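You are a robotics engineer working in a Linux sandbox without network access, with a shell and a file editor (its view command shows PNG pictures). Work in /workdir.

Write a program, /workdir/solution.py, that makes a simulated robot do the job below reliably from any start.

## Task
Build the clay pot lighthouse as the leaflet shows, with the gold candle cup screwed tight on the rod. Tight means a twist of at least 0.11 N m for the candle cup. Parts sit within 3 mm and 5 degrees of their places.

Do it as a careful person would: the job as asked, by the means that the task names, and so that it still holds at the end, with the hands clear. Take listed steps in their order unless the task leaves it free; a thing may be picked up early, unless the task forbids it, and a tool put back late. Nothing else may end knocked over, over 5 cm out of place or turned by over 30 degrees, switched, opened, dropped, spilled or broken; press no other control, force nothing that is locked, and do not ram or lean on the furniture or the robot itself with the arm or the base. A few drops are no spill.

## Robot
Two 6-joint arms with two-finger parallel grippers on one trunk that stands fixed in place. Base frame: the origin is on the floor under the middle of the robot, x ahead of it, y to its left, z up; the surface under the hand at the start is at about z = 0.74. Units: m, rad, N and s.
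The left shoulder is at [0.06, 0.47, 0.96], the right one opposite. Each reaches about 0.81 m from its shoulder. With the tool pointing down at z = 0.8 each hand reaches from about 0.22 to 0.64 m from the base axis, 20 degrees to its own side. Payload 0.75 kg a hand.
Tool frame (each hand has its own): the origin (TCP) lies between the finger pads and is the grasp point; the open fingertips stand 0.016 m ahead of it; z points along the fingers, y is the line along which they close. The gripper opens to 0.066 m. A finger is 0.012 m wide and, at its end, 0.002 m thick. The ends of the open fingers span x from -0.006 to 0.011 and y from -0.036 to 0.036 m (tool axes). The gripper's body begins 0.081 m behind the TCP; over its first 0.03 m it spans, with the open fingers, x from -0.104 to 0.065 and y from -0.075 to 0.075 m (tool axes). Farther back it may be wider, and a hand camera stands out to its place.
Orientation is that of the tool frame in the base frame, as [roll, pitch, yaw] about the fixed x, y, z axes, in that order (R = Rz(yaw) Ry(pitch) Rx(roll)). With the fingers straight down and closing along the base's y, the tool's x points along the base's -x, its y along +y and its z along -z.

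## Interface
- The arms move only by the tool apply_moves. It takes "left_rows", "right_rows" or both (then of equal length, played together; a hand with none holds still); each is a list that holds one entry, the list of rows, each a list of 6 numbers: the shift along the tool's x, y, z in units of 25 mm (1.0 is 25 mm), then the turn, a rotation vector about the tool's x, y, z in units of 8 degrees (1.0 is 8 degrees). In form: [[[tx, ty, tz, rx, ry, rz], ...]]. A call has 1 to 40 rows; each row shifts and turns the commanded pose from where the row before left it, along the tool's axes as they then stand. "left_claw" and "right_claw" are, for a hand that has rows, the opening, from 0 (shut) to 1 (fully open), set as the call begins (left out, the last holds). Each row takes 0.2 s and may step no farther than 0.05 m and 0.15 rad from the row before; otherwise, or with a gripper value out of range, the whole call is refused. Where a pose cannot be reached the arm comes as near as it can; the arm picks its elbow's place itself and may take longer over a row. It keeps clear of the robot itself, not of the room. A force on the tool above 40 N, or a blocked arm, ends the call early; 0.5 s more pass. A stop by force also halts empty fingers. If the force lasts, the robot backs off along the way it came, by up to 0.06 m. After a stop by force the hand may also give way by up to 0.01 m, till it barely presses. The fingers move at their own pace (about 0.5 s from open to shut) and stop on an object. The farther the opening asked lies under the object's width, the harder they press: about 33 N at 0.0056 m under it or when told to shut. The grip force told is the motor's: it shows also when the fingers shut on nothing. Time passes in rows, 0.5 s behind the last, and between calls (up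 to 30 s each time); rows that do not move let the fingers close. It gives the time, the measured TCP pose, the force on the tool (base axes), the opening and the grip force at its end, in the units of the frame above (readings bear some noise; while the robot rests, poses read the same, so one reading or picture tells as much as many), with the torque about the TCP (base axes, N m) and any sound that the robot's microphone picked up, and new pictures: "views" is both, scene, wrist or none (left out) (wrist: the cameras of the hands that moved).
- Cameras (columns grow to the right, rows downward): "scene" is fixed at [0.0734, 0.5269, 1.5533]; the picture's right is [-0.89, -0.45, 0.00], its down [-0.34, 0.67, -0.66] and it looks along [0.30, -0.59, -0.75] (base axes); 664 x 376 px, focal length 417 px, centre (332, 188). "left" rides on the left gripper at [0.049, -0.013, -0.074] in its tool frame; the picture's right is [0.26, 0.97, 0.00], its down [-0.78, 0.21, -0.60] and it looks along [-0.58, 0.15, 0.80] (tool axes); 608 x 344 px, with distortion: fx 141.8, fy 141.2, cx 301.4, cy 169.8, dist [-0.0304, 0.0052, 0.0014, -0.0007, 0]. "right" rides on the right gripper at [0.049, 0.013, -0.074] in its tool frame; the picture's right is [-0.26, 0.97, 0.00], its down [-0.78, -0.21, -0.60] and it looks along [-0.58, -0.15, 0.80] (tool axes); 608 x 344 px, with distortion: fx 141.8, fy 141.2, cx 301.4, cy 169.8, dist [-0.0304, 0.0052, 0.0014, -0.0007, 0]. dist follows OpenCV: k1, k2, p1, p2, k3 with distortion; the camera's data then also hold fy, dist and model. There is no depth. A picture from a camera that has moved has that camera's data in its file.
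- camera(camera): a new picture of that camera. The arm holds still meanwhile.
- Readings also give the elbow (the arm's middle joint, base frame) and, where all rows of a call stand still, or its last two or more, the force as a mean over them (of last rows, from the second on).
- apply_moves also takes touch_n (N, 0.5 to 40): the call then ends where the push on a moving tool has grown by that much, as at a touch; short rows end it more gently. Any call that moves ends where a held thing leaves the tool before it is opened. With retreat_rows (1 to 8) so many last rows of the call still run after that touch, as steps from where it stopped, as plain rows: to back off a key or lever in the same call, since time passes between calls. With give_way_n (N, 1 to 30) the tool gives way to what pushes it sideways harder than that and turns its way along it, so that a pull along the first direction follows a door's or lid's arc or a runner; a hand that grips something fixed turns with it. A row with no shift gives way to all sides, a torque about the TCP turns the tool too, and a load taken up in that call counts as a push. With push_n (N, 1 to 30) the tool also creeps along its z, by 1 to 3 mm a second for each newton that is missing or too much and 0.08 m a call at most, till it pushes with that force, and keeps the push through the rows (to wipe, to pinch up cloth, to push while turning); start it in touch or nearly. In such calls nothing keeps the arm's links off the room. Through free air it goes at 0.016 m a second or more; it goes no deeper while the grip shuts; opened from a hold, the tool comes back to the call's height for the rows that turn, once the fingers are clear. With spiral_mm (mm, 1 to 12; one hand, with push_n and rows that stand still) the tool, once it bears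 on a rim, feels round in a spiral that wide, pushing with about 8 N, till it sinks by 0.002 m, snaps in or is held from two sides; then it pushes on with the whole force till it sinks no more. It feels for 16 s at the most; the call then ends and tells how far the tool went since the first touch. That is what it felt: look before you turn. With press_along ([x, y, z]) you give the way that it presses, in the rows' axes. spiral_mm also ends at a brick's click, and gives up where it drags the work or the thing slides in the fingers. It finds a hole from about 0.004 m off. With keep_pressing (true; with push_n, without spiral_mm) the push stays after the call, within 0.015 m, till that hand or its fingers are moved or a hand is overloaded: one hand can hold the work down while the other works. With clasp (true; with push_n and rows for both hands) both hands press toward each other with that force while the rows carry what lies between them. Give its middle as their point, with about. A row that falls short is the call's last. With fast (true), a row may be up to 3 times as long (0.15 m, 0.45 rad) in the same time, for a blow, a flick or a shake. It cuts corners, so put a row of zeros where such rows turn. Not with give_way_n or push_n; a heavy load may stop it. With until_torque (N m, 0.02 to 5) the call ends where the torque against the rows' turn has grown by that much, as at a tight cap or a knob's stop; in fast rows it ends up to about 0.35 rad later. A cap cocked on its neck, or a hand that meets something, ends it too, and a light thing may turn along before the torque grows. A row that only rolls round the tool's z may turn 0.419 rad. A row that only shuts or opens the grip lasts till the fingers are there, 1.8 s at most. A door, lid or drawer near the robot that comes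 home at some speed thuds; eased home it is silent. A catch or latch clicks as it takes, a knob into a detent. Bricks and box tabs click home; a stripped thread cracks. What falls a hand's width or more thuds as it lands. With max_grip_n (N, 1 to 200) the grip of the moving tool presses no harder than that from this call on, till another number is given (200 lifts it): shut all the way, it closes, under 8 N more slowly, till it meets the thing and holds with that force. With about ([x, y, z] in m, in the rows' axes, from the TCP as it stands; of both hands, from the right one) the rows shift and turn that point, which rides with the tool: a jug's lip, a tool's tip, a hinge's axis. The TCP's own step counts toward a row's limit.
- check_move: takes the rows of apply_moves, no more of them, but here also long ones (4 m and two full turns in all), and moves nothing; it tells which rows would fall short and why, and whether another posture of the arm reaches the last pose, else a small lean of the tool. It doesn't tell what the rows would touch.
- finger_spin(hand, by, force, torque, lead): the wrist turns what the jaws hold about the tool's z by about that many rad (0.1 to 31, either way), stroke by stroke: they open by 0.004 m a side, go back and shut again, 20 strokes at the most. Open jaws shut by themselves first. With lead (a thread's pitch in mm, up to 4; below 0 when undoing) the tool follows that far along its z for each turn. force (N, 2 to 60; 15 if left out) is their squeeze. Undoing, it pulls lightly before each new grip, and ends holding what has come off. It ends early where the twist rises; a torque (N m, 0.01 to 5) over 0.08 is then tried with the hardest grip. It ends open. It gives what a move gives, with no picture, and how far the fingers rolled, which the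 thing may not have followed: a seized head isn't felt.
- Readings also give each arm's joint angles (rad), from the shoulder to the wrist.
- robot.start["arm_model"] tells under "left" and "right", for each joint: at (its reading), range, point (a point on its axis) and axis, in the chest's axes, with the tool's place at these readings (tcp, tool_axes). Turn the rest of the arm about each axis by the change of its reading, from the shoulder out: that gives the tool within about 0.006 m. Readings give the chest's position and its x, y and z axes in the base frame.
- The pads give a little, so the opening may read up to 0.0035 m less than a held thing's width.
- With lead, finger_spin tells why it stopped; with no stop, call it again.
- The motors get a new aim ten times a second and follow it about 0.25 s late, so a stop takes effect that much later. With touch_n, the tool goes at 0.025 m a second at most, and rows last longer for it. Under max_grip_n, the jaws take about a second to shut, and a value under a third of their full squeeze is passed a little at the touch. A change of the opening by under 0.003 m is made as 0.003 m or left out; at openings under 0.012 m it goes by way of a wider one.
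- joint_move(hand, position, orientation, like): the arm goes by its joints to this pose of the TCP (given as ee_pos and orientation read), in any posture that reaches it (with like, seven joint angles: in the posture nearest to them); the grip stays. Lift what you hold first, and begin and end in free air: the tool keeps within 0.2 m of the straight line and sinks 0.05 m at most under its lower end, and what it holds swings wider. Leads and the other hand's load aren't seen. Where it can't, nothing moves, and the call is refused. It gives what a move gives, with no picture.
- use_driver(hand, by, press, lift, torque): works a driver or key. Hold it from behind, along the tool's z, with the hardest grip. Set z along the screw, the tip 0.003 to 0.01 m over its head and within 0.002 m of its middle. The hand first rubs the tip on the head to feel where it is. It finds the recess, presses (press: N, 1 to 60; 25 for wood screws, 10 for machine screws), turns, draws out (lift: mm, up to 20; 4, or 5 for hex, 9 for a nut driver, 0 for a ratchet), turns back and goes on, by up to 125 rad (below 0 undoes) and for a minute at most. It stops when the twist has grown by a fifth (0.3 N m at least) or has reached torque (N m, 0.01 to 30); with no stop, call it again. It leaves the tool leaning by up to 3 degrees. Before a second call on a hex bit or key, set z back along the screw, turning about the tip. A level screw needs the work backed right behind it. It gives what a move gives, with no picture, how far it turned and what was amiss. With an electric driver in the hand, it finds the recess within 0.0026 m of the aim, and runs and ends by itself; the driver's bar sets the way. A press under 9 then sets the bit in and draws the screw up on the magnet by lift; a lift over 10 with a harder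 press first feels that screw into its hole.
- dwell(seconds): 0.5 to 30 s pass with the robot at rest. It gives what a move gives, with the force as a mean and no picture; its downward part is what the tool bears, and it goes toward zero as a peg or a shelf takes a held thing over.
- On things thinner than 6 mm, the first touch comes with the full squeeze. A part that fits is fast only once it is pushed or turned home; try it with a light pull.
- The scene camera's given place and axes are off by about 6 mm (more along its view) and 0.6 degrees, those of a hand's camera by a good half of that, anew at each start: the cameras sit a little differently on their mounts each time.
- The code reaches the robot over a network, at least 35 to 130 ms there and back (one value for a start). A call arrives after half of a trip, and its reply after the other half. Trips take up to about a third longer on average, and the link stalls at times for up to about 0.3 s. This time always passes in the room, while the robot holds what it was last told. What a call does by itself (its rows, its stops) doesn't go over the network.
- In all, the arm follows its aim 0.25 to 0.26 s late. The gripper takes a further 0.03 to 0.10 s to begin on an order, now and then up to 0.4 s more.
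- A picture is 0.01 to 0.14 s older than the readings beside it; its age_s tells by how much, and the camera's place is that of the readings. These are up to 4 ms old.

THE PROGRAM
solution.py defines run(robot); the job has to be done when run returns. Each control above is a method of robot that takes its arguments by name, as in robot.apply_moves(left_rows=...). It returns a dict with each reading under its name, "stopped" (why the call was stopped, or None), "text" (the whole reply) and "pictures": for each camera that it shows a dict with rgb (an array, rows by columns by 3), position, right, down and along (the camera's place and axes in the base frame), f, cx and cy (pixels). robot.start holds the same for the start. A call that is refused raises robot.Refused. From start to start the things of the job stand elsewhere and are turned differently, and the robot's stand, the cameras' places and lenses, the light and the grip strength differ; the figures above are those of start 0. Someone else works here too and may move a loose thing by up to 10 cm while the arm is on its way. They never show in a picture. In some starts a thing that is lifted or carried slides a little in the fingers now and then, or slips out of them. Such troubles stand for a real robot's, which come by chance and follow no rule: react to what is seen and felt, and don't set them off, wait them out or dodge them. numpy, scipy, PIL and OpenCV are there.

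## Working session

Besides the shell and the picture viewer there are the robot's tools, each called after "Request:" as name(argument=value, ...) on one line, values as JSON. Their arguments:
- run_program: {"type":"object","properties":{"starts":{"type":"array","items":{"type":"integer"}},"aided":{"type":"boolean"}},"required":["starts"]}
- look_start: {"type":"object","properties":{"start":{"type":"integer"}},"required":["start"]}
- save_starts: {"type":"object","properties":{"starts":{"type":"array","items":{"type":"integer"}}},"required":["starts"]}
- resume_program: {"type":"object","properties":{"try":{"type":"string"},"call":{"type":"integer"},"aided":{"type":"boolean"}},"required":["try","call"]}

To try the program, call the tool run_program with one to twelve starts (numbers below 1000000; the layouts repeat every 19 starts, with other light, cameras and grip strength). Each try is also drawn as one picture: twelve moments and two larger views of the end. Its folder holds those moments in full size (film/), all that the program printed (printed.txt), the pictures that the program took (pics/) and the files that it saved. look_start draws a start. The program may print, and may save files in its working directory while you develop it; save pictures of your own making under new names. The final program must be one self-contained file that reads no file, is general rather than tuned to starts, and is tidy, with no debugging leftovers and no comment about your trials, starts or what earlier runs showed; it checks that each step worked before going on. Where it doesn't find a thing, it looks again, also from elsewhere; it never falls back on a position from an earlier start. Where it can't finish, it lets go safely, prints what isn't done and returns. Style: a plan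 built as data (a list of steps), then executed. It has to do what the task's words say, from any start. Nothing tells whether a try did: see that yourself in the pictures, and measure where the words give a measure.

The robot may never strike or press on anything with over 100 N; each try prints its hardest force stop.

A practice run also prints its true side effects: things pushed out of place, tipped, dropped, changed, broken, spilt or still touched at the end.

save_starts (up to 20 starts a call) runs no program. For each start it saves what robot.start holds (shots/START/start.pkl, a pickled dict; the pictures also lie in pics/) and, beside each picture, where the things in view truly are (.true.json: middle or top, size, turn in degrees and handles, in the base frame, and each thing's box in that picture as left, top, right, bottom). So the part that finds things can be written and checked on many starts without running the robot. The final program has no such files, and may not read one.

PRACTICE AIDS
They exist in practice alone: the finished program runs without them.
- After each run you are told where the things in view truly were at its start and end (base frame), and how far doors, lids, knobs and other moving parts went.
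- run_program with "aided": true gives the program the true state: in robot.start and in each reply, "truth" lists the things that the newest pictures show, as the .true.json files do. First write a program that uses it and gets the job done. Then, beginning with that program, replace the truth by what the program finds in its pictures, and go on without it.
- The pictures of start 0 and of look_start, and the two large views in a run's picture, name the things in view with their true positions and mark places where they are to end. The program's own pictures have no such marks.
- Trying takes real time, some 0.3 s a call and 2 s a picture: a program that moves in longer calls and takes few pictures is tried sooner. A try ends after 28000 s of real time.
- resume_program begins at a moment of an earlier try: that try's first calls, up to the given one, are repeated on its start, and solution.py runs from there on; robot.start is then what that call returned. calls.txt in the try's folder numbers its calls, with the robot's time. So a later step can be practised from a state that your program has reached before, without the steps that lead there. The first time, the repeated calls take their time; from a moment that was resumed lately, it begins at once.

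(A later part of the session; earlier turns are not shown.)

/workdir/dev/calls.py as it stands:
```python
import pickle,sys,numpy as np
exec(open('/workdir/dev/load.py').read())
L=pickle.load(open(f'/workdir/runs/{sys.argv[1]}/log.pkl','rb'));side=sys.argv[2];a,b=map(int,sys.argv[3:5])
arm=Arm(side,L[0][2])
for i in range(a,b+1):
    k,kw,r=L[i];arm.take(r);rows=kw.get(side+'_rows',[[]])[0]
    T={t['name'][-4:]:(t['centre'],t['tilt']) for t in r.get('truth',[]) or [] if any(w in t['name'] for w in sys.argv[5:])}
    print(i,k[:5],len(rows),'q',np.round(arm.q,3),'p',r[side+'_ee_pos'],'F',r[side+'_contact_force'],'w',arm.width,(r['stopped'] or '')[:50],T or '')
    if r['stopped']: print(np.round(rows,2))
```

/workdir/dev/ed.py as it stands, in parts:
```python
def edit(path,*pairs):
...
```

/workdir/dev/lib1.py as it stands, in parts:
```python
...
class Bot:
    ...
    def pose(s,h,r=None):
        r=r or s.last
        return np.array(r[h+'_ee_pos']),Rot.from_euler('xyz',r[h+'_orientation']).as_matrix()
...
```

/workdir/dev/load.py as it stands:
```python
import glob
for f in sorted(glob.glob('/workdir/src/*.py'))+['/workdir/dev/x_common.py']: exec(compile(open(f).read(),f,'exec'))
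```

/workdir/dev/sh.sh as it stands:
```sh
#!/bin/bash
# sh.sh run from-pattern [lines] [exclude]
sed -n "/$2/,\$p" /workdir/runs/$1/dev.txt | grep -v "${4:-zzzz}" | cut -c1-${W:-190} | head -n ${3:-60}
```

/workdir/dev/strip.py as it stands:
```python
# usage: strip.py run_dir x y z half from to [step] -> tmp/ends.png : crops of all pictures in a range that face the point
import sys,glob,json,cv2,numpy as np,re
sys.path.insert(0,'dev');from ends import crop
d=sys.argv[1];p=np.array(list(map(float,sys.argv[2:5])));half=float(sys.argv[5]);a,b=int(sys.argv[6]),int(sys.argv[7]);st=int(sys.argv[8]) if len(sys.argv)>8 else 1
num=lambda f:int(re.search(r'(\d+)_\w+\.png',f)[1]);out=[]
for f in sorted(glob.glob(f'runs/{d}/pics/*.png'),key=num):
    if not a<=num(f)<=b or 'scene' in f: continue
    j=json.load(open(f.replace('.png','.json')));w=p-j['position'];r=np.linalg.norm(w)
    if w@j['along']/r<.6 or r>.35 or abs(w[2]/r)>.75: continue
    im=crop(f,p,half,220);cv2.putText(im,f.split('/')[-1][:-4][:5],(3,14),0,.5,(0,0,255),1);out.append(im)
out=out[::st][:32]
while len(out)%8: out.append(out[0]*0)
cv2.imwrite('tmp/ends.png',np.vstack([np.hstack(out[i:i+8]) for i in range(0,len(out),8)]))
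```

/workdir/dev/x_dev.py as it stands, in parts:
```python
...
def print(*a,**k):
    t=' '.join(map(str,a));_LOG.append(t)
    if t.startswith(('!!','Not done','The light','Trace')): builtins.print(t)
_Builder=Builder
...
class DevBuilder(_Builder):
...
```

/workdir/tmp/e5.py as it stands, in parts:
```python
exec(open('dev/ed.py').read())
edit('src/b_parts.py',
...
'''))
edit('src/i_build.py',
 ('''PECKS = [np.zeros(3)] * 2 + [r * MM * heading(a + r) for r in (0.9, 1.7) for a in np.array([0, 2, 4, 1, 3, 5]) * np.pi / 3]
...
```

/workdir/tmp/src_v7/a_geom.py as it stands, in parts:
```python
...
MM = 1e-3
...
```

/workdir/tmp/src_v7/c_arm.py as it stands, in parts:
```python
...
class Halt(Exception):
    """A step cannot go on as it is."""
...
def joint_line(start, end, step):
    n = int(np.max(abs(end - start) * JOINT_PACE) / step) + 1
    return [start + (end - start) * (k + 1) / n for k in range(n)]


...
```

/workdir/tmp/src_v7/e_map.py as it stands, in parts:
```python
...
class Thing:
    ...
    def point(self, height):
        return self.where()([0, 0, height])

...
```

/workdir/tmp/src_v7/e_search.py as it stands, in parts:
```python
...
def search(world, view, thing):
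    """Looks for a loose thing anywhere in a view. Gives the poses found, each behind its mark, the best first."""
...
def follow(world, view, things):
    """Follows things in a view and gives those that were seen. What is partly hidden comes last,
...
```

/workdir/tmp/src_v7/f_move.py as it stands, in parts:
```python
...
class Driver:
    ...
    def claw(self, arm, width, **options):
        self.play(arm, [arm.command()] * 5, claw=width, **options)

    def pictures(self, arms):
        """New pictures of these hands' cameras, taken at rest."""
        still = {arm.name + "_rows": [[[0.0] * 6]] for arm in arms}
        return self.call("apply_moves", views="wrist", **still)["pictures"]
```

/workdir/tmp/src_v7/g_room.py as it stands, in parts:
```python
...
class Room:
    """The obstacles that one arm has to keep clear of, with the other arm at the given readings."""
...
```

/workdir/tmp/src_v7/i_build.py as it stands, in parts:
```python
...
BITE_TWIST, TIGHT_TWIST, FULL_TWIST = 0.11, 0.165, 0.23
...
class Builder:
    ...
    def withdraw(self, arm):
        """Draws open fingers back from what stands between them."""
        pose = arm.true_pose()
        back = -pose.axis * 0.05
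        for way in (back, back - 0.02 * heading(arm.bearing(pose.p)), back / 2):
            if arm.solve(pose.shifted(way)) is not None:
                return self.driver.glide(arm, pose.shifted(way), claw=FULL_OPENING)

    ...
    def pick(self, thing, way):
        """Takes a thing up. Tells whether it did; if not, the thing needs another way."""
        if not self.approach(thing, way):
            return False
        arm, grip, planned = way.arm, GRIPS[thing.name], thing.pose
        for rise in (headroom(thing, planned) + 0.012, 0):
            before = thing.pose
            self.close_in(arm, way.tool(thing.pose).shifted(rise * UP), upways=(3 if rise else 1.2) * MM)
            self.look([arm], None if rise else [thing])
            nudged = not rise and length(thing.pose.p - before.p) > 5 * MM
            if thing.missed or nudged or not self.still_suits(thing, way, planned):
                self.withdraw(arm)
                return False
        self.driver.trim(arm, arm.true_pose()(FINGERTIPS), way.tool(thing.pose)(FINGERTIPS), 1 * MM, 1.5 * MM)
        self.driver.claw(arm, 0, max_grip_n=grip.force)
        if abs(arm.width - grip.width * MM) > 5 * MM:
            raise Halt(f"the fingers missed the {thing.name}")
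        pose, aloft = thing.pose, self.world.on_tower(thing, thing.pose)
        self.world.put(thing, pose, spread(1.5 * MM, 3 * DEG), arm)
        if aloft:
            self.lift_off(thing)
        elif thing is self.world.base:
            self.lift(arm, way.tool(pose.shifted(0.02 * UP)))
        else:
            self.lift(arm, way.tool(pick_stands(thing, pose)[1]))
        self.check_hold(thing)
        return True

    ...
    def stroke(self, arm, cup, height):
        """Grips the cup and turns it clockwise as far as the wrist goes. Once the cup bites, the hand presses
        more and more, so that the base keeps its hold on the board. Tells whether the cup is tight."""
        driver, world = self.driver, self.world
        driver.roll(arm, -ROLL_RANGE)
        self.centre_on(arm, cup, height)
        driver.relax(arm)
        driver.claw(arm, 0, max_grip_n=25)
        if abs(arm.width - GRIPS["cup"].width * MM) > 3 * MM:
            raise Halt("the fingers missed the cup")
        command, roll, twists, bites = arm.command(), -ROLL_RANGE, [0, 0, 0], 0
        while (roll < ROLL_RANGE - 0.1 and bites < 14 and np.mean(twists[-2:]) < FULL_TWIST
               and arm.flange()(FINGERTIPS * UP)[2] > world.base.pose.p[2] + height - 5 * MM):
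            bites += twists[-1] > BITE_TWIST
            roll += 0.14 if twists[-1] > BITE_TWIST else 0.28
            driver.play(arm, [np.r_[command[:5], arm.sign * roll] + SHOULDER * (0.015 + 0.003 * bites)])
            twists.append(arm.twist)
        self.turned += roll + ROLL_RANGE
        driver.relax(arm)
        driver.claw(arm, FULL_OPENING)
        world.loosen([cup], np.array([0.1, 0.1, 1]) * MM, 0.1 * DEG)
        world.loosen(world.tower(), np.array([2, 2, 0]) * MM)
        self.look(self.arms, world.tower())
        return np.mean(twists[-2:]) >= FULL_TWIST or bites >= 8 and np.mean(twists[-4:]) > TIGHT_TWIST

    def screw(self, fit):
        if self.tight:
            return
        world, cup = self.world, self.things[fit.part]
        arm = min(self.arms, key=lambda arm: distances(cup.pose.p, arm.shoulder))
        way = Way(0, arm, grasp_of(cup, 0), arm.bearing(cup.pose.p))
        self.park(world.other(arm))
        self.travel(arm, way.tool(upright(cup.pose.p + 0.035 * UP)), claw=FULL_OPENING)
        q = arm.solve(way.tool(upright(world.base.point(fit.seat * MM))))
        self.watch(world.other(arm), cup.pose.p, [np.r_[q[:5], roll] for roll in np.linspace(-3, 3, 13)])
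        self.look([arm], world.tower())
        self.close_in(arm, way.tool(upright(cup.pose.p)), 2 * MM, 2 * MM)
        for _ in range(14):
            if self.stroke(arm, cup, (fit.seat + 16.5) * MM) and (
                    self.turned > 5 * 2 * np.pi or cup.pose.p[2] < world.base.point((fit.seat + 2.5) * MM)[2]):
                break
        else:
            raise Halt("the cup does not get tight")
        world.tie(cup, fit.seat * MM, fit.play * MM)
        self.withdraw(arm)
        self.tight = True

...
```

```bash
cd /workdir; W=170 dev/sh.sh 031_start119 "== 2" 60; python3 dev/calls.py 031_start119 left 40 50 red
```

```text
== 2 put on the red pot @20 t=27.8
  pick red left lean 25 turn -90 score 1.61 @20
   look 25 approach l:red+0.95 l:tub+0.96
    trim 5x [6.0 -1.3 3.8] -> [-0.3 -0.0 -0.5]
   look 32 pick l:red+0.92 l:tub+0.92
    trim 5x [5.7 -1.5 4.2] -> [0.2 -0.2 0.7]
   look 39 pick l:red+0.96
   look 42 check_hold l:red+1.00 l:tub+0.94
      red vs base est [-102.2 374.5 7.3] true [-103.0 375.0 7.0] tilt 1.2/1 inhand [21.9 -0.1 58.1] [-24.4 0.6 -51.9] w 0.0487
   # 43 apply_moves {'stopped': 'stopped in row 36 (left hand): the held thing left the tool; the commanded pose is now the measured one', 'stopped in row 36 (left hand)'
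!! put on the red pot: stopped in row 36 (left hand): the held thing left the tool; the commanded pose is now the measured one @43
Could not put on the red pot: stopped in row 36 (left hand): the held thing left the tool; the commanded pose is now the measured one
== 2 put on the red pot @49 t=79.8
   look 52 watch l:roo+0.73 l:sau+0.96 l:whi+0.93 l:bas+0.83 l:cup+0.96 l:red-0.23
   look 53 is_seated r:red-0.47 r:bas+0.64
   look 54 is_seated l:red-0.52 l:bas+0.84
  seated False red [-0.3 1.2 0.0] tilt 0.0 upset True [1.0 1.0 51.0] 42
   look 59 watch r:red-0.56 r:bas+0.63 r:sau+0.99 r:can+0.98 r:tub+0.96 r:whi+0.94
   look 60 is_seated 
   look 61 is_seated r:red-0.50 r:bas+0.67
  seated False red [-0.1 -0.0 -0.0] tilt 0.0 upset True [1.0 1.0 51.0] 42
  pick red left lean 30 turn 0 score 1.80 @61
   look 66 approach l:sau+1.00 l:red-0.25+1.00 l:whi+0.84 l:can+0.92 l:bas+1.00
  pick red right lean 25 turn -120 score 1.69 @66
   look 71 approach r:roo+0.92 r:whi+1.00 r:red+1.00 r:sau+1.00 r:cup+1.00 r:bas+0.94 r:tub-
    trim 2x [0.4 1.4 2.4] -> [0.3 -0.3 2.1]
   look 75 pick r:roo+0.95 r:whi+1.00 r:red+1.00 r:sau+0.98 r:bas+0.94
    trim 1x [1.2 0.6 1.7] -> [-0.9 -0.6 -0.1]
   look 78 pick r:red+0.99
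    trim 1x [-1.0 -0.7 -0.3] -> [0.9 0.0 0.5]
   look 87 check_hold r:red+0.99 r:can+0.93 r:bas+0.78
      red vs base est [-3.9 -7.9 152.1] true [-4.0 -11.0 153.0] tilt 10.7/9 inhand [20.9 -0.4 58.0] [-22.9 0.2 -52.5] w 0.0487
   look 92 watch l:bas+0.88 l:roo+0.79 l:red+1.00 l:can+0.92 l:tub+0.97 l:whi+0.95
      red vs base est [-1.2 -5.9 129.6] true [-1.0 -6.0 128.0] tilt 1.1/1 inhand [21.0 -0.1 57.9] [-23.0 -0.6 -52.5] w 0.0477
   look 93 check_hold r:red-0.99+1.00 r:bas+0.87 r:cup+1.00 l:bas+0.89 l:roo+0.76 l:red+1.00 l:can+0.85 l:tub+0.98 l:whi+0.95
      red vs base est [-1.3 -6.8 128.6] true [-1.0 -6.0 128.0] tilt 2.1/1 inhand [22.2 0.9 59.6] [-21.7 -1.2 -53.0] w 0.0477
   look 95 check_hold r:red+1.00 r:bas+0.89 l:bas+0.90 l:red+0.98
      red vs base est [-0.8 -1.1 72.1] true [-1.0 -1.0 72.0] tilt 1.5/3 inhand [22.8 0.9 59.7] [-22.8 -1.2 -52.6] w 0.0477
   look 98 check_hold r:red+0.99 r:bas+0.87 l:bas+0.91 l:red+0.98
      red vs base est [0.7 -1.8 61.7] true [1.0 -2.0 61.0] tilt 0.9/2 inhand [23.0 0.9 59.8] [-23.1 -1.0 -52.4] w 0.0477
    trim 5x [-0.1 1.8 0.0] -> [-0.7 -0.2 -0.8]
   look 104 check_hold r:red+1.00 r:bas+0.84 l:bas+0.89 l:red+0.98
      red vs base est [1.3 0.5 62.3] true [1.0 0.0 62.0] tilt 0.9/1 inhand [23.2 0.8 59.8] [-23.5 -1.0 -52.3] w 0.0477
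    trim 2x [-0.6 -0.4 0.0] -> [-0.4 -0.3 0.1]
   look 107 check_hold r:red+1.00 r:bas+0.84 l:bas+0.88 l:red+0.97
      red vs base est [1.0 0.3 62.1] true [1.0 0.0 61.0] tilt 1.1/1 inhand [23.3 0.8 59.9] [-23.7 -0.9 -52.1] w 0.0477
   dip True moved [-1.2 -1.8 -11.9] left -1.1 @110
   look 111 check_hold r:red+0.99 r:bas+0.79 l:bas+0.90 l:red+0.97
      red vs base est [-0.7 -1.9 50.1] true [-1.0 -2.0 50.0] tilt 1.9/2 inhand [23.3 0.8 59.9] [-23.7 -1.0 -52.2] w 0.0477
   dip False moved [0.2 0.5 -0.5] left 0.4 @120
   release red foot 20.1 true [0.769, 0.825] @120
   look 124 is_seated r:bas+0.87 r:red+0.98
   look 125 is_seated l:red+0.99 l:bas+0.87
  seated True red [1.1 1.5 0.4] tilt 0.2 upset False [1.0 1.0 -33.0] 0
  truth red[1.0 1.0]z20t0 | err bas5 red5 whi4 blu4 sau4 cup5 can3 tub5 roo3
== 3 put on the white pot @125 t=200.0
  pick white right lean 5 turn 0 score 1.90 @125
   look 130 approach r:whi+0.97 r:sau+0.99 r:roo+0.89 r:bas+0.94 r:red+1.00
    trim 1x [2.4 3.1 3.0] -> [0.3 -0.0 1.7]
   look 133 pick r:whi+0.87 r:sau+0.96 r:roo+0.92 r:bas+0.86 r:red+0.95
40 apply 5 q [ 0.286  0.238  2.349  0.586  0.791 -2.36 ] p [0.2874, 0.3212, 0.8007] F [2.3, -0.3, 0.3] w 0.0487  {' pot': ([0.286, 0.318, 0.768], 0)}
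41 apply 10 q [ 0.29   0.04   2.294  0.469  1.031 -2.192] p [0.2843, 0.3223, 0.8685] F [-1.1, 1.0, -5.2] w 0.0487  {' pot': ([0.282, 0.318, 0.836], 1)}
42 apply 1 q [ 0.29   0.041  2.291  0.468  1.034 -2.192] p [0.2847, 0.3221, 0.8691] F [-1.1, 0.1, -6.2] w 0.0487  {' pot': ([0.282, 0.318, 0.837], 1)}
43 apply 36 q [ 1.027  0.667  0.842 -0.027  1.206 -0.004] p [0.3826, -0.0532, 0.9954] F [-0.2, -0.2, -1.1] w 0.0276 stopped in row 36 (left hand): the held thing left {' pot': ([0.386, -0.056, 0.881], 42)}
[[ 0.11 -0.22  0.38  0.3  -0.1  -0.08]
 [-0.09  0.47 -0.11 -0.01  0.16 -0.28]
 [-0.14  0.48 -0.12 -0.03  0.16 -0.27]
 [-0.18  0.48 -0.12 -0.05  0.15 -0.28]
 [-0.22  0.46 -0.12 -0.07  0.14 -0.28]
 [-0.27  0.45 -0.12 -0.08  0.14 -0.28]
 [-0.31  0.43 -0.12 -0.1   0.12 -0.28]
 [-0.35  0.41 -0.12 -0.11  0.11 -0.28]
 [-0.39  0.38 -0.12 -0.12  0.1  -0.29]
 [-0.43  0.36 -0.12 -0.14  0.08 -0.29]
 [-0.46  0.32 -0.12 -0.14  0.07 -0.29]
 [-0.5   0.28 -0.12 -0.15  0.05 -0.29]
 [-0.53  0.24 -0.12 -0.16  0.03 -0.3 ]
 [-0.55  0.2  -0.12 -0.16  0.02 -0.3 ]
 [-0.58  0.16 -0.12 -0.16 -0.   -0.3 ]
 [-0.59  0.1  -0.13 -0.16 -0.02 -0.31]
 [-0.61  0.06 -0.13 -0.16 -0.04 -0.31]
 [-0.62  0.   -0.14 -0.16 -0.06 -0.32]
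 [-0.62 -0.05 -0.13 -0.15 -0.08 -0.32]
 [-0.62 -0.1  -0.14 -0.15 -0.1  -0.32]
 [-0.62 -0.16 -0.14 -0.14 -0.11 -0.33]
 [-0.6  -0.21 -0.15 -0.12 -0.13 -0.33]
 [-0.59 -0.26 -0.15 -0.11 -0.14 -0.34]
 [-0.57 -0.31 -0.16 -0.1  -0.16 -0.34]
 [-0.54 -0.36 -0.16 -0.08 -0.17 -0.35]
 [-0.52 -0.41 -0.17 -0.06 -0.18 -0.35]
 [-0.48 -0.46 -0.17 -0.05 -0.19 -0.36]
 [-0.32  0.    0.22 -0.   -0.01  0.06]
 [-0.3   0.    0.22 -0.   -0.   -0.  ]
 [-0.28  0.08  0.24  0.03 -0.   -0.06]
 [-0.26  0.    0.24 -0.   -0.   -0.  ]
 [-0.24  0.    0.24 -0.   -0.   -0.  ]
 [-0.22  0.    0.25 -0.   -0.   -0.  ]
 [-0.13 -0.    0.15 -0.   -0.   -0.  ]
 [-0.06 -0.    0.07  0.   -0.   -0.  ]
 [-0.02 -0.    0.03  0.   -0.    0.  ]]
44 joint 0 q [ 1.026  0.666  0.844 -0.023  1.203 -0.006] p [0.3824, -0.0535, 0.9955] F [0.0, -1.3, -0.8] w 0.0161  {' pot': ([0.386, -0.056, 0.881], 42)}
45 apply 1 q [ 1.025  0.668  0.846 -0.022  1.2   -0.007] p [0.3828, -0.0537, 0.9941] F [5.7, -8.8, 3.7] w 0.0  {' pot': ([0.386, -0.056, 0.881], 42)}
46 apply 5 q [ 1.025  0.668  0.849 -0.022  1.196 -0.007] p [0.383, -0.0537, 0.993] F [4.3, -7.7, 4.0] w 0.0657  {' pot': ([0.386, -0.056, 0.881], 42)}
47 apply 6 q [ 1.029  0.578  0.858 -0.027  1.277 -0.004] p [0.3711, -0.0364, 1.0376] F [-1.4, 1.6, -4.7] w 0.0657  {' pot': ([0.386, -0.056, 0.881], 42)}
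48 apply 0 q [ 1.029  0.578  0.854 -0.028  1.28  -0.004] p [0.371, -0.0364, 1.0386] F [0.0, 2.2, -4.3] w 0.0657  {' pot': ([0.386, -0.056, 0.881], 42)}
49 apply 0 q [ 1.029  0.574  0.86  -0.027  1.274 -0.005] p [0.3707, -0.0364, 1.0393] F [0.7, 0.1, -4.2] w 0.0657  {' pot': ([0.386, -0.056, 0.881], 42)}
50 apply 18 q [ 0.865  0.515  1.916  0.595  0.341 -0.965] p [0.3402, 0.0832, 0.7855] F [1.2, -0.2, 2.9] w 0.0657  {' pot': ([0.386, -0.056, 0.881], 42)}
```

```bash
cd /workdir; python3 - <<'EOF'
import re
for s,words in((118,0),(120,0)):
    L=open(f'runs/030_start{s}/calls.txt').read().splitlines();print(s,len(L))
EOF
python3 dev/strip.py 030_start120 .368 -.064 .935 .07 570 740
```

```text
118 703
120 752
```

View /workdir/tmp/ends.png

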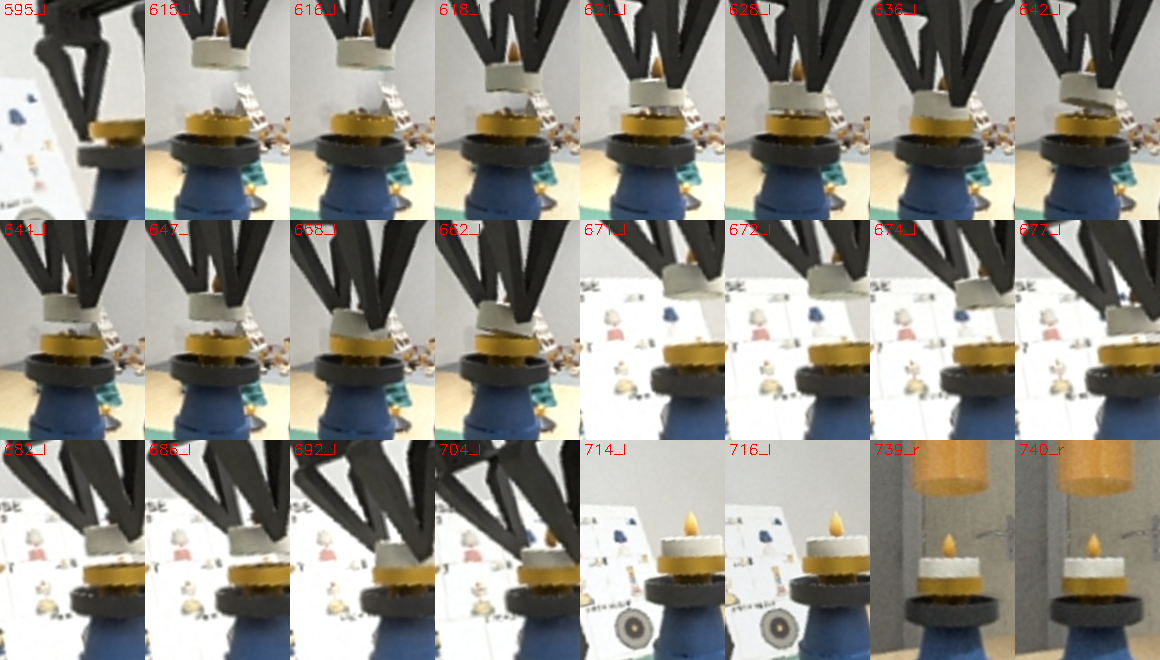

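```bash
cd /workdir; python3 - <<'EOF'
import glob,re
for d in sorted(glob.glob('runs/025_start*')+glob.glob('runs/031_start*')):
    L=[l for l in open(d+'/dev.txt') if l.strip().startswith('turn')]
    ends=[i for i,l in enumerate(L) if ' end ' in l]
    seg=L[ends[-2]+1:] if len(ends)>1 else L
    o=[]
    for l in seg:
        m=re.search(r'M (\S+).*rel (\S+) (\S+) base (\S+)',l)
        if m:o.append((float(m[1]),float(m[2]),float(m[4])))
    r0=o[-1][1]
    print(d[5:],' '.join('%.0f:%d/%d'%(a*100,(b-r0+180)%360-180,(c-o[0][2]+180)%360-180) for a,b,c in o),'| final rel',r0)
EOF
```

```text
025_start38 16:11/0 22:8/-5 26:1/-5 0:0/-5 | final rel 87.0
025_start39 8:61/0 13:45/0 15:24/-3 21:17/-3 20:9/-3 20:1/-3 17:1/-8 29:-7/-8 22:0/-10 -3:0/-10 | final rel 349.0
025_start40 9:29/0 15:14/-1 19:7/-1 30:0/-2 3:0/-2 | final rel 191.0
025_start41 10:63/0 11:48/-1 18:32/-1 21:26/-2 17:19/-3 23:12/-4 22:12/-10 24:9/-14 22:5/-15 25:0/-16 1:0/-16 | final rel 285.0
025_start42 12:19/0 19:14/-1 22:7/-1 27:-1/-1 -3:0/-2 | final rel 145.0
025_start44 9:57/0 7:43/-2 16:28/-3 20:21/-3 25:13/-3 21:8/-6 29:0/-6 -3:0/-6 | final rel 20.0
025_start45 10:68/0 13:53/-1 15:45/-1 19:38/-2 20:30/-2 19:22/-2 21:14/-2 23:8/-2 25:0/-2 -1:0/-2 | final rel 139.0
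025_start50 19:15/0 20:7/0 19:6/-7 21:5/-13 21:4/-16 28:0/-17 7:0/-17 | final rel 24.0
025_start52 7:72/0 11:60/-1 19:45/-1 15:43/-1 13:36/-1 14:28/-1 19:21/-1 23:14/-1 20:7/-2 33:0/-2 -5:0/-2 | final rel 95.0
025_start54 12:48/0 17:40/0 13:33/0 20:27/-1 17:19/-1 15:11/-1 25:3/-1 22:1/-3 -4:0/-3 | final rel 238.0
025_start55 10:13/0 20:7/-7 14:2/-10 15:-4/-12 26:-6/-17 25:0/-20 1:0/-20 | final rel 84.0
025_start56 10:88/0 11:78/-3 13:64/-6 15:57/-6 17:56/-12 20:48/-12 20:40/-12 20:39/-15 17:44/-16 19:37/-17 22:29/-17 22:23/-17 21:16/-18 25:8/-18 32:1/-18 -1:0/-18 | final rel 196.0
031_start118 18:15/0 24:7/-1 27:0/-1 2:0/-1 | final rel 167.0
031_start119 6:86/0 12:70/0 13:63/-1 14:56/-1 18:48/-1 15:39/-1 23:35/-2 19:27/-2 17:19/-2 23:11/-2 16:13/-3 27:8/-3 24:0/-3 -5:0/-3 | final rel 15.0
031_start120 11:52/0 16:36/0 15:28/0 19:20/0 15:14/-1 22:9/-3 22:4/-4 24:-4/-4 23:0/-6 3:0/-6 | final rel 336.0
```

```bash
cd /workdir; cat > tmp/e6.py <<'EOF'
exec(open('dev/ed.py').read())
edit('src/i_build.py',
 ('''        more and more, so that the base keeps its hold on the board. Tells whether the cup is tight."""''',
  '''        more and more, so that the base keeps its hold on the board. Gives the twist that the cup has borne."""'''),
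 ('''        return np.mean(twists[-2:]) >= FULL_TWIST or bites >= 8 and np.mean(twists[-4:]) > TIGHT_TWIST
''',
  '''        if np.mean(twists[-2:]) >= FULL_TWIST:
            return np.mean(twists[-2:])
        return np.mean(twists[-4:]) if bites >= 8 else 0
'''),
 ('''            if self.stroke(arm, cup, (fit.seat + 16.5) * MM) and (
                    self.turned > 5 * 2 * np.pi or cup.pose.p[2] < world.base.point((fit.seat + 2.5) * MM)[2]):
                break
''',
  '''            twist = self.stroke(arm, cup, (fit.seat + 16.5) * MM)
            down = self.turned > 5 * 2 * np.pi or cup.pose.p[2] < world.base.point((fit.seat + 2.5) * MM)[2]
            if down and twist > TIGHT_TWIST:
                break
'''),
 ('''        self.withdraw(arm)
        self.tight = True
''',
  '''        self.withdraw(arm)
        self.tight = True
        print(f"The cup is tight, the wrist reads {twist:.2f} N m.")
'''))
EOF
python3 tmp/e6.py; cat > dev/x_drop.py <<'EOF'


# ======== practice only: let each part go once on its way
_travel=DevBuilder.travel
def _drop_travel(s,arm,goal,**k):
    held=s.world.held(arm);s.dropped=getattr(s,'dropped',set())
    if held and held[0].name in DROPS and held[0].name not in s.dropped and sys._getframe(1).f_code.co_name=='mount':
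        t=held[0];s.dropped.add(t.name);rng=np.random.default_rng(int(abs(t.pose.p[0])*1e8))
        route=Room(s.world,arm).route(goal)
        if route is not None:
            path=[q for a,b in zip(route,route[1:]) for q in joint_line(a,b,0.07)];n=rng.integers(1,len(path)+1)
            s.driver.follow(arm,path[:n]);z=t.point(0)
            try: s.driver.follow(arm,path[n:n+3] or [arm.q],claw=arm.width+0.008)
            except Halt: pass
            s.driver.pictures(s.arms);s.driver.claw(arm,0)
            T=s.driver.robot.T.get(t.name,{})
            print(f'!! drop {t.name} from {z} at {n}/{len(path)} base {s.world.base.pose.p[:2]} -> {T.get("centre")} tilt {T.get("tilt")}')
            raise Halt('the held thing left the tool')
    return _travel(s,arm,goal,**k)
DevBuilder.travel=_drop_travel
EOF
printf 'ATTEMPTS=6\nDROPS="red white blue saucer cup candle tube roof".split()\n' > tmp/opt.py
sed -i "s/if t.startswith(('!!','Not done','The light','Trace')): builtins.print(t)/if t.startswith(('!!','Not done','The light','Trace')) and 'tool @' not in t: builtins.print(t)/" dev/x_dev.py
dev/mk.sh dev/x_common.py tmp/opt.py dev/x_dev.py dev/x_drop.py
```

```text
2310 solution.py
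```

Request:
run_program(starts=[57,60,62,64,67,69], aided=true)

```text
start 57: the program ran to its end; ended at 201 s after 123 calls; force stops 0; side effects: none; picture: runs/032_start57/film.png
truly, at the start (base frame, m): lighthouse base middle [0.48, -0.008, 0.83], turned -90.0 degrees; large red pot middle [0.46, 0.223, 0.777], turned -122.0 degrees; medium white pot middle [0.347, -0.324, 0.764], turned -108.0 degrees; small blue pot middle [0.595, 0.239, 0.769], turned -84.0 degrees; gallery saucer middle [0.563, -0.274, 0.754], turned 21.0 degrees; battery candle middle [0.361, -0.005, 0.765], turned 52.0 degrees; lantern tube middle [0.361, 0.087, 0.779], turned 3.0 degrees; lighthouse roof middle [0.443, -0.208, 0.77], turned 10.0 degrees; candle cup middle [0.441, 0.329, 0.751], turned -174.0 degrees; lighthouse project board middle [0.56, -0.008, 0.744], turned -90.0 degrees; lighthouse leaflet middle [0.734, -0.008, 0.882], turned -90.0 degrees
truly, at the end (base frame, m): lighthouse base middle [0.417, -0.091, 0.83], turned -90.0 degrees; large red pot middle [0.37, 0.037, 0.777], turned -24.0 degrees; medium white pot middle [0.347, -0.324, 0.764], turned -108.0 degrees; small blue pot middle [0.595, 0.239, 0.769], turned -84.0 degrees; gallery saucer middle [0.563, -0.274, 0.754], turned 21.0 degrees; battery candle middle [0.316, -0.084, 0.765], turned 131.0 degrees; lantern tube middle [0.361, 0.089, 0.779], turned 2.0 degrees; lighthouse roof middle [0.443, -0.208, 0.77], turned 10.0 degrees; candle cup middle [0.441, 0.329, 0.751], turned -174.0 degrees; teal t-shirt middle [0.528, -0.538, 0.772], its own corners (two of the hem, then the upper outer ends) [[0.503, -0.566, 0.741], [0.514, -0.507, 0.741], [0.498, -0.448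, 0.741], [0.573, -0.583, 0.741]], the middle of its top edge [0.543, -0.515, 0.801], 19% lying open
!! drop red from [0.441 0.032 0.882] at 14/28 base [ 0.417 -0.088] -> [0.37, 0.037, 0.777] tilt 102
!! put on the red pot: the red cannot be reached @94
!! put on the red pot: the red cannot be reached @99
!! put on the red pot: the red cannot be reached @104
!! put on the red pot: the red cannot be reached @109
!! put on the red pot: the red cannot be reached @114
Not done: put on the red pot; put on the white pot; put on the blue pot; put on the saucer; start the cup on the rod; screw the cup tight; put the candle in the cup; put the tube over the candle; put the roof on the tube; draw the hands back

start 60: the program ran to its end; ended at 416 s after 267 calls; force stops 0; side effects: none; picture: runs/032_start60/film.png
truly, at the start (base frame, m): lighthouse base middle [0.406, 0.086, 0.83], turned 62.0 degrees; large red pot middle [0.552, 0.217, 0.777], turned -101.0 degrees; medium white pot middle [0.485, -0.146, 0.773], turned 141.0 degrees; small blue pot middle [0.411, 0.227, 0.769], turned -82.0 degrees; gallery saucer middle [0.553, -0.246, 0.755], turned 7.0 degrees; battery candle middle [0.344, -0.291, 0.761], turned -112.0 degrees; lantern tube middle [0.57, 0.13, 0.779], turned 167.0 degrees; lighthouse roof middle [0.422, -0.05, 0.77], turned 109.0 degrees; candle cup middle [0.403, 0.294, 0.751], turned 85.0 degrees; lighthouse project board middle [0.538, -0.014, 0.744], turned -89.0 degrees; lighthouse leaflet middle [0.712, -0.012, 0.882], turned -89.0 degrees
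truly, at the end (base frame, m): lighthouse base middle [0.405, 0.087, 0.83], turned 62.0 degrees; large red pot middle [0.405, 0.086, 0.797], turned -114.0 degrees; medium white pot middle [0.202, -0.171, 0.764], turned -179.0 degrees; small blue pot middle [0.411, 0.227, 0.769], turned -82.0 degrees; gallery saucer middle [0.553, -0.246, 0.755], turned 7.0 degrees; battery candle middle [0.344, -0.291, 0.761], turned -112.0 degrees; lantern tube middle [0.57, 0.13, 0.779], turned 167.0 degrees; lighthouse roof middle [0.422, -0.05, 0.77], turned 109.0 degrees; candle cup middle [0.403, 0.294, 0.751], turned 85.0 degrees; teal t-shirt middle [0.478, -0.538, 0.772], its own corners (two of the hem, then the upper outer ends) [[0.453, -0.566, 0.741], [0.464, -0.507, 0.741], [0.448, -0.448, 0.741], [0.523, -0.583, 0.741]], the middle of its top edge [0.493, -0.515, 0.801], 19% lying open
!! drop red from [0.484 0.181 0.881] at 3/13 base [0.409 0.087] -> [0.489, 0.163, 0.777] tilt 0
!! drop white from [0.395 0.067 0.949] at 20/23 base [0.408 0.087] -> [0.202, -0.171, 0.764] tilt 105
!! put on the white pot: the white is not where it was @158
!! put on the white pot: the white cannot be reached @183
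!! put on the white pot: the white cannot be reached @208
!! put on the white pot: the white cannot be reached @233
!! put on the white pot: the white cannot be reached @258
Not done: put on the white pot; put on the blue pot; put on the saucer; start the cup on the rod; screw the cup tight; put the candle in the cup; put the tube over the candle; put the roof on the tube; draw the hands back

start 62: the program ran to its end; ended at 273 s after 175 calls; force stops 0; side effects: none; picture: runs/032_start62/film.png
truly, at the start (base frame, m): lighthouse base middle [0.385, -0.057, 0.83], turned -87.0 degrees; large red pot middle [0.285, 0.317, 0.768], turned -167.0 degrees; medium white pot middle [0.375, -0.177, 0.773], turned 115.0 degrees; small blue pot middle [0.481, 0.321, 0.76], turned 173.0 degrees; gallery saucer middle [0.473, -0.307, 0.755], turned 9.0 degrees; battery candle middle [0.272, -0.228, 0.765], turned -103.0 degrees; lantern tube middle [0.46, 0.174, 0.779], turned 62.0 degrees; lighthouse roof middle [0.487, -0.181, 0.77], turned -111.0 degrees; candle cup middle [0.325, 0.125, 0.76], turned -50.0 degrees; lighthouse project board middle [0.465, -0.052, 0.744], turned -87.0 degrees; lighthouse leaflet middle [0.638, -0.042, 0.882], turned -87.0 degrees; teal t-shirt middle [0.428, -0.539, 0.772], its own corners (two of the hem, then the upper outer ends) [[0.403, -0.566, 0.741], [0.413, -0.507, 0.741], [0.398, -0.448, 0.741], [0.472, -0.583, 0.741]], the middle of its top edge [0.443, -0.515, 0.801], 19% lying open
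truly, at the end (base frame, m): lighthouse base middle [0.385, -0.057, 0.83], turned -87.0 degrees; large red pot middle [0.471, 0.375, 0.768], turned -7.0 degrees; medium white pot middle [0.375, -0.177, 0.773], turned 115.0 degrees; small blue pot middle [0.481, 0.321, 0.76], turned 173.0 degrees; gallery saucer middle [0.473, -0.307, 0.755], turned 9.0 degrees; battery candle middle [0.272, -0.228, 0.765], turned -103.0 degrees; lantern tube middle [0.46, 0.174, 0.779], turned 62.0 degrees; lighthouse roof middle [0.487, -0.181, 0.77], turned -111.0 degrees; candle cup middle [0.325, 0.125, 0.76], turned -50.0 degrees; teal t-shirt middle [0.428, -0.539, 0.772], its own corners (two of the hem, then the upper outer ends) [[0.403, -0.566, 0.741], [0.413, -0.507, 0.741], [0.398, -0.448, 0.741], [0.472, -0.583, 0.741]], the middle of its top edge [0.443, -0.515, 0.801], 19% lying open; lighthouse project board middle [0.465, -0.052, 0.744], turned -87.0 degrees
!! drop red from [0.37 0.19 0.86] at 13/33 base [ 0.386 -0.057] -> [0.471, 0.375, 0.768] tilt 103
!! put on the red pot: the red cannot be reached @66
!! put on the red pot: the red cannot be reached @91
!! put on the red pot: the red cannot be reached @116
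!! put on the red pot: the red cannot be reached @141
!! put on the red pot: the red cannot be reached @166
Not done: put on the red pot; put on the white pot; put on the blue pot; put on the saucer; start the cup on the rod; screw the cup tight; put the candle in the cup; put the tube over the candle; put the roof on the tube; draw the hands back

start 64: the program ran to its end; ended at 177 s after 118 calls; force stops 0; side effects: none; picture: runs/032_start64/film.png
truly, at the start (base frame, m): lighthouse base middle [0.41, 0.045, 0.83], turned 152.0 degrees; large red pot middle [0.435, 0.299, 0.777], turned -23.0 degrees; medium white pot middle [0.368, -0.276, 0.764], turned 101.0 degrees; small blue pot middle [0.317, 0.387, 0.76], turned 135.0 degrees; gallery saucer middle [0.462, -0.223, 0.754], turned -171.0 degrees; battery candle middle [0.349, 0.163, 0.765], turned -2.0 degrees; lantern tube middle [0.289, 0.062, 0.779], turned -176.0 degrees; lighthouse roof middle [0.387, -0.087, 0.77], turned -78.0 degrees; candle cup middle [0.28, -0.067, 0.76], turned -10.0 degrees; lighthouse project board middle [0.46, 0.042, 0.744], turned -90.0 degrees; lighthouse leaflet middle [0.634, 0.042, 0.882], turned -90.0 degrees
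truly, at the end (base frame, m): 
!! drop red from [0.436 0.281 0.834] at 4/29 base [0.394 0.054] -> [0.393, 0.394, 0.774] tilt 160
!! put on the red pot: the red cannot be reached @89
!! put on the red pot: the red cannot be reached @94
!! put on the red pot: the red cannot be reached @99
!! put on the red pot: the red cannot be reached @104
!! put on the red pot: the red cannot be reached @109
Not done: put on the red pot; put on the white pot; put on the blue pot; put on the saucer; start the cup on the rod; screw the cup tight; put the candle in the cup; put the tube over the candle; put the roof on the tube; draw the hands back

start 67: the program ran to its end; ended at 677 s after 442 calls; force stops 0; side effects: none; picture: runs/032_start67/film.png
truly, at the start (base frame, m): lighthouse base middle [0.478, -0.094, 0.83], turned 81.0 degrees; large red pot middle [0.343, 0.103, 0.777], turned -90.0 degrees; medium white pot middle [0.323, -0.209, 0.773], turned -175.0 degrees; small blue pot middle [0.494, 0.041, 0.769], turned -35.0 degrees; gallery saucer middle [0.436, -0.476, 0.746], turned -125.0 degrees; battery candle middle [0.319, -0.058, 0.765], turned -83.0 degrees; lantern tube middle [0.435, 0.128, 0.779], turned 169.0 degrees; lighthouse roof middle [0.497, -0.277, 0.77], turned 92.0 degrees; candle cup middle [0.361, -0.128, 0.76], turned 44.0 degrees; lighthouse project board middle [0.514, -0.101, 0.744], turned -86.0 degrees; lighthouse leaflet middle [0.688, -0.089, 0.882], turned -86.0 degrees; teal t-shirt middle [0.478, -0.689, 0.772], its own corners (two of the hem, then the upper outer ends) [[0.453, -0.716, 0.741], [0.463, -0.657, 0.741], [0.448, -0.598, 0.741], [0.522, -0.733, 0.741]], the middle of its top edge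 [0.493, -0.665, 0.801], 19% lying open
truly, at the end (base frame, m): lighthouse base middle [0.471, -0.131, 0.83], turned 80.0 degrees; large red pot middle [0.471, -0.131, 0.797], turned -8.0 degrees; medium white pot middle [0.206, -0.228, 0.764], turned -80.0 degrees; small blue pot middle [0.494, 0.041, 0.769], turned -35.0 degrees; gallery saucer middle [0.436, -0.476, 0.746], turned -125.0 degrees; battery candle middle [0.319, -0.058, 0.765], turned -83.0 degrees; lantern tube middle [0.435, 0.128, 0.779], turned 169.0 degrees; lighthouse roof middle [0.497, -0.277, 0.77], turned 92.0 degrees; candle cup middle [0.361, -0.128, 0.76], turned 44.0 degrees; lighthouse project board middle [0.514, -0.101, 0.744], turned -86.0 degrees; teal t-shirt middle [0.478, -0.689, 0.772], its own corners (two of the hem, then the upper outer ends) [[0.453, -0.716, 0.741], [0.463, -0.657, 0.741], [0.448, -0.598, 0.741], [0.522, -0.733, 0.741]], the middle of its top edge [0.493, -0.665, 0.801], 19% lying open
truly, parts that move: door lever turns from 0 (shut) to 40 (open) degrees: -0 at the start, -0 to -0 on the way, -0 at the end
!! drop red from [ 0.439 -0.023  0.896] at 7/16 base [ 0.475 -0.131] -> [0.432, -0.03, 0.777] tilt 0
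!! drop white from [ 0.442 -0.157  0.952] at 15/20 base [ 0.475 -0.13 ] -> [0.206, -0.228, 0.764] tilt 180
!! put on the white pot: the white is not where it was @190
!! put on the white pot: the white is not where it was @240
!! put on the white pot: the white is not where it was @270
!! put on the white pot: the white is not where it was @300
!! find the parts: nowhere in sight: white @365
!! put on the white pot: the white is not where it was @435
Not done: put on the white pot; put on the blue pot; put on the saucer; start the cup on the rod; screw the cup tight; put the candle in the cup; put the tube over the candle; put the roof on the tube; draw the hands back

start 69: the program ran to its end; ended at 1462 s after 1058 calls; force stops 0; side effects: none; picture: runs/032_start69/film.png
truly, at the start (base frame, m): lighthouse base middle [0.451, -0.085, 0.83], turned -95.0 degrees; large red pot middle [0.566, 0.15, 0.775], turned 102.0 degrees; medium white pot middle [0.371, -0.258, 0.773], turned -88.0 degrees; small blue pot middle [0.355, 0.232, 0.76], turned -141.0 degrees; gallery saucer middle [0.529, -0.379, 0.755], turned 29.0 degrees; battery candle middle [0.364, -0.367, 0.765], turned -165.0 degrees; lantern tube middle [0.47, 0.214, 0.77], turned 46.0 degrees; lighthouse roof middle [0.538, -0.282, 0.77], turned 23.0 degrees; candle cup middle [0.337, 0.096, 0.76], turned 21.0 degrees; lighthouse project board middle [0.527, -0.123, 0.744], turned -88.0 degrees; lighthouse leaflet middle [0.701, -0.118, 0.882], turned -88.0 degrees
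truly, at the end (base frame, m): lighthouse base middle [0.449, -0.083, 0.83], turned -106.0 degrees; large red pot middle [0.448, -0.084, 0.797], turned 59.0 degrees; medium white pot middle [0.448, -0.084, 0.841], turned -110.0 degrees; small blue pot middle [0.448, -0.084, 0.877], turned -79.0 degrees; gallery saucer middle [0.448, -0.083, 0.903], turned 3.0 degrees; lantern tube middle [0.449, -0.083, 0.931], turned 157.0 degrees; lighthouse roof middle [0.449, -0.084, 0.976], turned 34.0 degrees; teal t-shirt middle [0.478, -0.638, 0.772], its own corners (two of the hem, then the upper outer ends) [[0.453, -0.666, 0.741], [0.464, -0.607, 0.741], [0.448, -0.548, 0.741], [0.523, -0.683, 0.741]], the middle of its top edge [0.493, -0.615, 0.801], 19% lying open; lighthouse project board middle [0.527, -0.123, 0.744], turned -88.0 degrees
!! drop red from [ 0.468 -0.067  0.955] at 17/24 base [ 0.45  -0.086] -> [0.451, -0.085, 0.881] tilt 40
!! drop white from [ 0.402 -0.19   0.881] at 7/21 base [ 0.45  -0.086] -> [0.347, -0.29, 0.774] tilt 106
!! drop blue from [ 0.447 -0.082  0.945] at 33/34 base [ 0.451 -0.087] -> [0.451, -0.084, 0.877] tilt 0
!! drop saucer from [ 0.438 -0.162  0.935] at 11/20 base [ 0.451 -0.088] -> [0.439, -0.162, 0.766] tilt 22
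!! drop cup from [ 0.45  -0.088  0.954] at 11/12 base [ 0.45  -0.087] -> [0.437, -0.078, 0.916] tilt 27
!! drop candle from [ 0.422 -0.165  0.935] at 11/21 base [ 0.448 -0.087] -> [0.421, -0.165, 0.765] tilt 0
!! put the candle in the cup: the candle cannot be reached @787
!! drop tube from [ 0.423 -0.025  0.987] at 21/31 base [ 0.448 -0.085] -> [0.345, 0.077, 0.775] tilt 90
!! drop roof from [ 0.459 -0.107  0.99 ] at 14/15 base [ 0.448 -0.085] -> [0.483, -0.314, 0.77] tilt 0
!! put the roof on the tube: the roof is not where it was @980
The lighthouse is built.
```

```bash
cd /workdir; grep -l -E "left the tool|slipped" runs/0[0-3]*/dev.txt runs/0[0-3]*/printed.txt | grep -v 032_ | xargs grep -h -E "^!!|Could not" -H | grep -E "left the tool|slipped" | grep -v "dev.txt:Could" | cut -c1-150 | sort -u | awk -F/ '!s[$2]++'; cat dev/t_tilt.py | head -40; cat dev/load.py
```

```text
runs/023_start4/dev.txt:!! put on the saucer: stopped in row 6 (right hand): the held thing left the tool; the commanded pose is now the measured one 
runs/024_start0/dev.txt:!! put the roof on the tube: stopped in row 9 (right hand): the held thing left the tool; the commanded pose is now the measur
runs/024_start1/dev.txt:!! put on the red pot: stopped in row 6 (left hand): the held thing left the tool; the commanded pose is now the measured one 
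runs/024_start14/dev.txt:!! put the roof on the tube: stopped in row 6 (right hand): the held thing left the tool; the commanded pose is now the measu
runs/025_start56/dev.txt:!! put the roof on the tube: stopped in row 1 (right hand): the held thing left the tool; the commanded pose is now the measu
runs/030_start131/printed.txt:Could not put on the red pot: stopped in row 18 (left hand): the held thing left the tool; the commanded pose is now the
runs/031_start119/dev.txt:!! put on the red pot: stopped in row 36 (left hand): the held thing left the tool; the commanded pose is now the measured o
# tilt error per part over logged views of parts at rest. usage: t_tilt.py parts [patch-code]
exec(open('/workdir/dev/load.py').read())
import sys
S=pickle.load(open('/workdir/tmp/fitset.pkl','rb'));parts=sys.argv[1].split(',')
for patch in sys.argv[2:] or ['']:
  exec(patch);print('--',patch[:100]);res={n:[] for n in parts};rng=np.random.default_rng(0)
  for run,call,name,pic,cam,P,mask,want in S:
    if not set(want)&set(parts): continue
    v=View(pic,Pose(*cam));v.mask=np.unpackbits(mask).reshape(v.mask.shape);PP={n:Pose(*p) for n,p in P.items()}
    for n in want:
        p=PP[n]
        if n not in parts or angle(p.axis,UP)>(.4 if p.p[2]<.76 else 1.5)*DEG: continue
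        p=upright(p.p);sh=SHAPES[n];bl=[(SHAPES[m],q) for m,q in PP.items() if m!=n and length(q.p-p.p)<.25];way=p([0,0,sh.height/2])-v.pose.p
        cov=spread(2.5*MM,3*DEG);pr=p.shifted(rng.normal(0,.7*MM,3))
        s=fit_outline(v,sh,best_shift(v,sh,pr,cov,bl),p,2*cov,bl)
        if s is None or s.support<.6: continue
        H=s.info[:5,:5]+np.diag([1e3]*3+[1e-1]*2);C=np.linalg.inv(H);t=(C@s.pull[:5])[3:]+rotvec(swing(UP,s.pose.axis))[:2]
        z=np.sqrt(t@np.linalg.solve(C[3:,3:],t))
        res[n].append((angle(way,-UP)/DEG,length(t)/DEG,np.sqrt(np.linalg.eigvalsh(C[3:,3:])[1])/DEG,z,s.support,s.detail,length(way)*1e3,run,call,name))
  for n,r in res.items():
    A=np.array([x[:7] for x in r])
    for lo,hi in((0,25),(25,60),(60,180)):
        B=A[(A[:,0]>=lo)&(A[:,0]<hi)]
        if len(B): print('%-7s %3d-%3d n%3d tilt %.1f q90 %.1f max %.1f | claimed %.1f | z %.1f q90 %.1f max %.1f| sup %.2f det %.2f'%(n,lo,hi,len(B),np.median(B[:,1]),np.quantile(B[:,1],.9),B[:,1].max(),np.median(B[:,2]),np.median(B[:,3]),np.quantile(B[:,3],.9),B[:,3].max(),np.median(B[:,4]),np.median(B[:,5])))
  pickle.dump(res,open('/workdir/tmp/tiltres.pkl','wb'))
import glob
for f in sorted(glob.glob('/workdir/src/*.py'))+['/workdir/dev/x_common.py']: exec(compile(open(f).read(),f,'exec'))
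```

```bash
cd /workdir; W=150 dev/sh.sh 032_start69 "drop white" 42 "trim\|vs base"; python3 - <<'EOF'
import pickle
L=pickle.load(open('runs/032_start69/log.pkl','rb'))
m=L[0][2]['arm_model']['right']
print({k:v for k,v in m.items() if k in('range',)})
print([t for t in L[0][2]['truth'] if 'red' in t['name']])
EOF
```

```text
!! drop white from [ 0.402 -0.19   0.881] at 7/21 base [ 0.45  -0.086] -> [0.347, -0.29, 0.774] tilt 106
!! put on the white pot: the held thing left the tool @144
Could not put on the white pot: the held thing left the tool
   look 149 recover l:blu+1.00 l:cup+0.92 l:tub+1.00 r:bas+0.89 r:red+1.00 r:roo+0.88 r:cup+0.92 r:sau+1.00
== 0 find the parts @149 t=220.7
  truth red[1.0 0.0]z20t0 | err bas2 red2 whi2 blu1 sau3 cup1 can2 tub3 roo2
== 3 put on the white pot @169 t=247.7
  pick white right lean 58 turn 0 score 1.28 @169
   look 174 approach r:whi+0.98 r:can+0.84 r:roo+0.94
   look 179 pick r:whi+0.91 r:can+0.96 r:roo+0.71
   look 189 pick r:whi+0.95
   look 200 check_hold r:whi+0.93 r:roo+0.94
   look 205 watch l:bas+0.89 l:red+1.00 l:whi+0.92 l:can+0.95 l:roo+0.76
   look 206 check_hold r:whi+0.95 r:cup+0.98 r:tub+1.00 l:bas+0.90 l:red+0.99 l:whi+0.90 l:can+0.95 l:roo+0.86
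   look 208 check_hold r:whi+0.98 r:red+0.99 r:bas+0.83 l:whi+0.81 l:red+0.99 l:bas+0.83
   look 211 check_hold r:whi+0.98 r:red+0.99 r:bas+0.87 l:whi+0.75 l:red+0.99 l:bas+0.92
   look 218 check_hold r:whi+0.97 r:red+1.00 r:bas+0.92 l:whi+0.85 l:red+0.99 l:bas+0.89
   look 226 check_hold r:whi+0.97 r:red+1.00 r:bas+0.89 l:whi+0.81 l:red+0.98 l:bas+0.90
   dip True moved [-0.0 -0.6 -11.2] left -0.8 @234
   look 235 check_hold r:whi+0.98 r:red+0.95 r:bas+0.90 l:whi+0.88 l:red+0.99 l:bas+0.90
   dip False moved [1.8 1.7 0.0] left 0.7 @242
   release white foot 68.6 true [0.817, 0.865] @242
   look 246 is_seated r:whi+1.00 r:red+0.94 r:bas+0.83
   look 247 is_seated l:whi+0.85 l:bas+0.88 l:red+1.00
  seated True white [0.9 1.3 0.7] tilt 0.2 upset False [1.0 1.0 11.0] 0
  truth red[1.0 0.0]z20t0 white[1.0 1.0]z68t0 | err bas2 red2 whi2 blu1 sau3 cup2 can2 tub3 roo3
== 4 put on the blue pot @247 t=340.6
  pick blue left lean 36 turn -90 score 1.49 @247
   look 252 approach l:cup+0.87 l:blu+0.91 l:tub+1.00 l:bas+0.93 l:red+1.00
   look 257 pick l:cup+0.93 l:blu+0.97 l:tub+1.00
   look 267 pick l:blu+0.86
   look 277 check_hold l:blu+0.95 l:tub+1.00 l:red+1.00 l:bas+0.94 l:cup+0.92
!! drop blue from [ 0.447 -0.082  0.945] at 33/34 base [ 0.451 -0.087] -> [0.451, -0.084, 0.877] tilt 0
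!! put on the blue pot: the held thing left the tool @281
Could not put on the blue pot: the held thing left the tool
== 4 put on the blue pot @286 t=399.2
   look 289 watch l:whi+0.69 l:blu-0.18 l:can+0.98 l:bas+0.78 l:red+1.00 l:roo+0.81
   look 290 is_seated r:red+1.00 r:whi+1.00 r:bas+0.72 r:blu+1.00
   look 291 is_seated l:blu+1.00 l:red+1.00 l:bas+0.90 l:whi+0.76
  seated True blue [-0.1 1.1 0.7] tilt 0.2 upset False [0.0 1.0 47.0] 0
  truth red[1.0 0.0]z20t0 white[1.0 2.0]z68t0 blue[0.0 1.0]z108t0 | err bas3 red3 whi4 blu3 sau3 cup2 can2 tub3 roo3
== 5 put on the saucer @291 t=406.3
{'range': [[-3.05433, 3.05433], [-1.81514, 1.22173], [0.0, 0.0], [0.03491, 3.10669], [-3.05433, 3.05433], [-1.8326, 2.19911], [-3.05433, 3.05433]]}
[{'name': 'large red pot', 'centre': [0.566, 0.15, 0.775], 'size': [0.065, 0.063, 0.056], 'yaw': 102.0, 'tilt': 14, 'foot_top_z': [0.739, 0.811]}]
```

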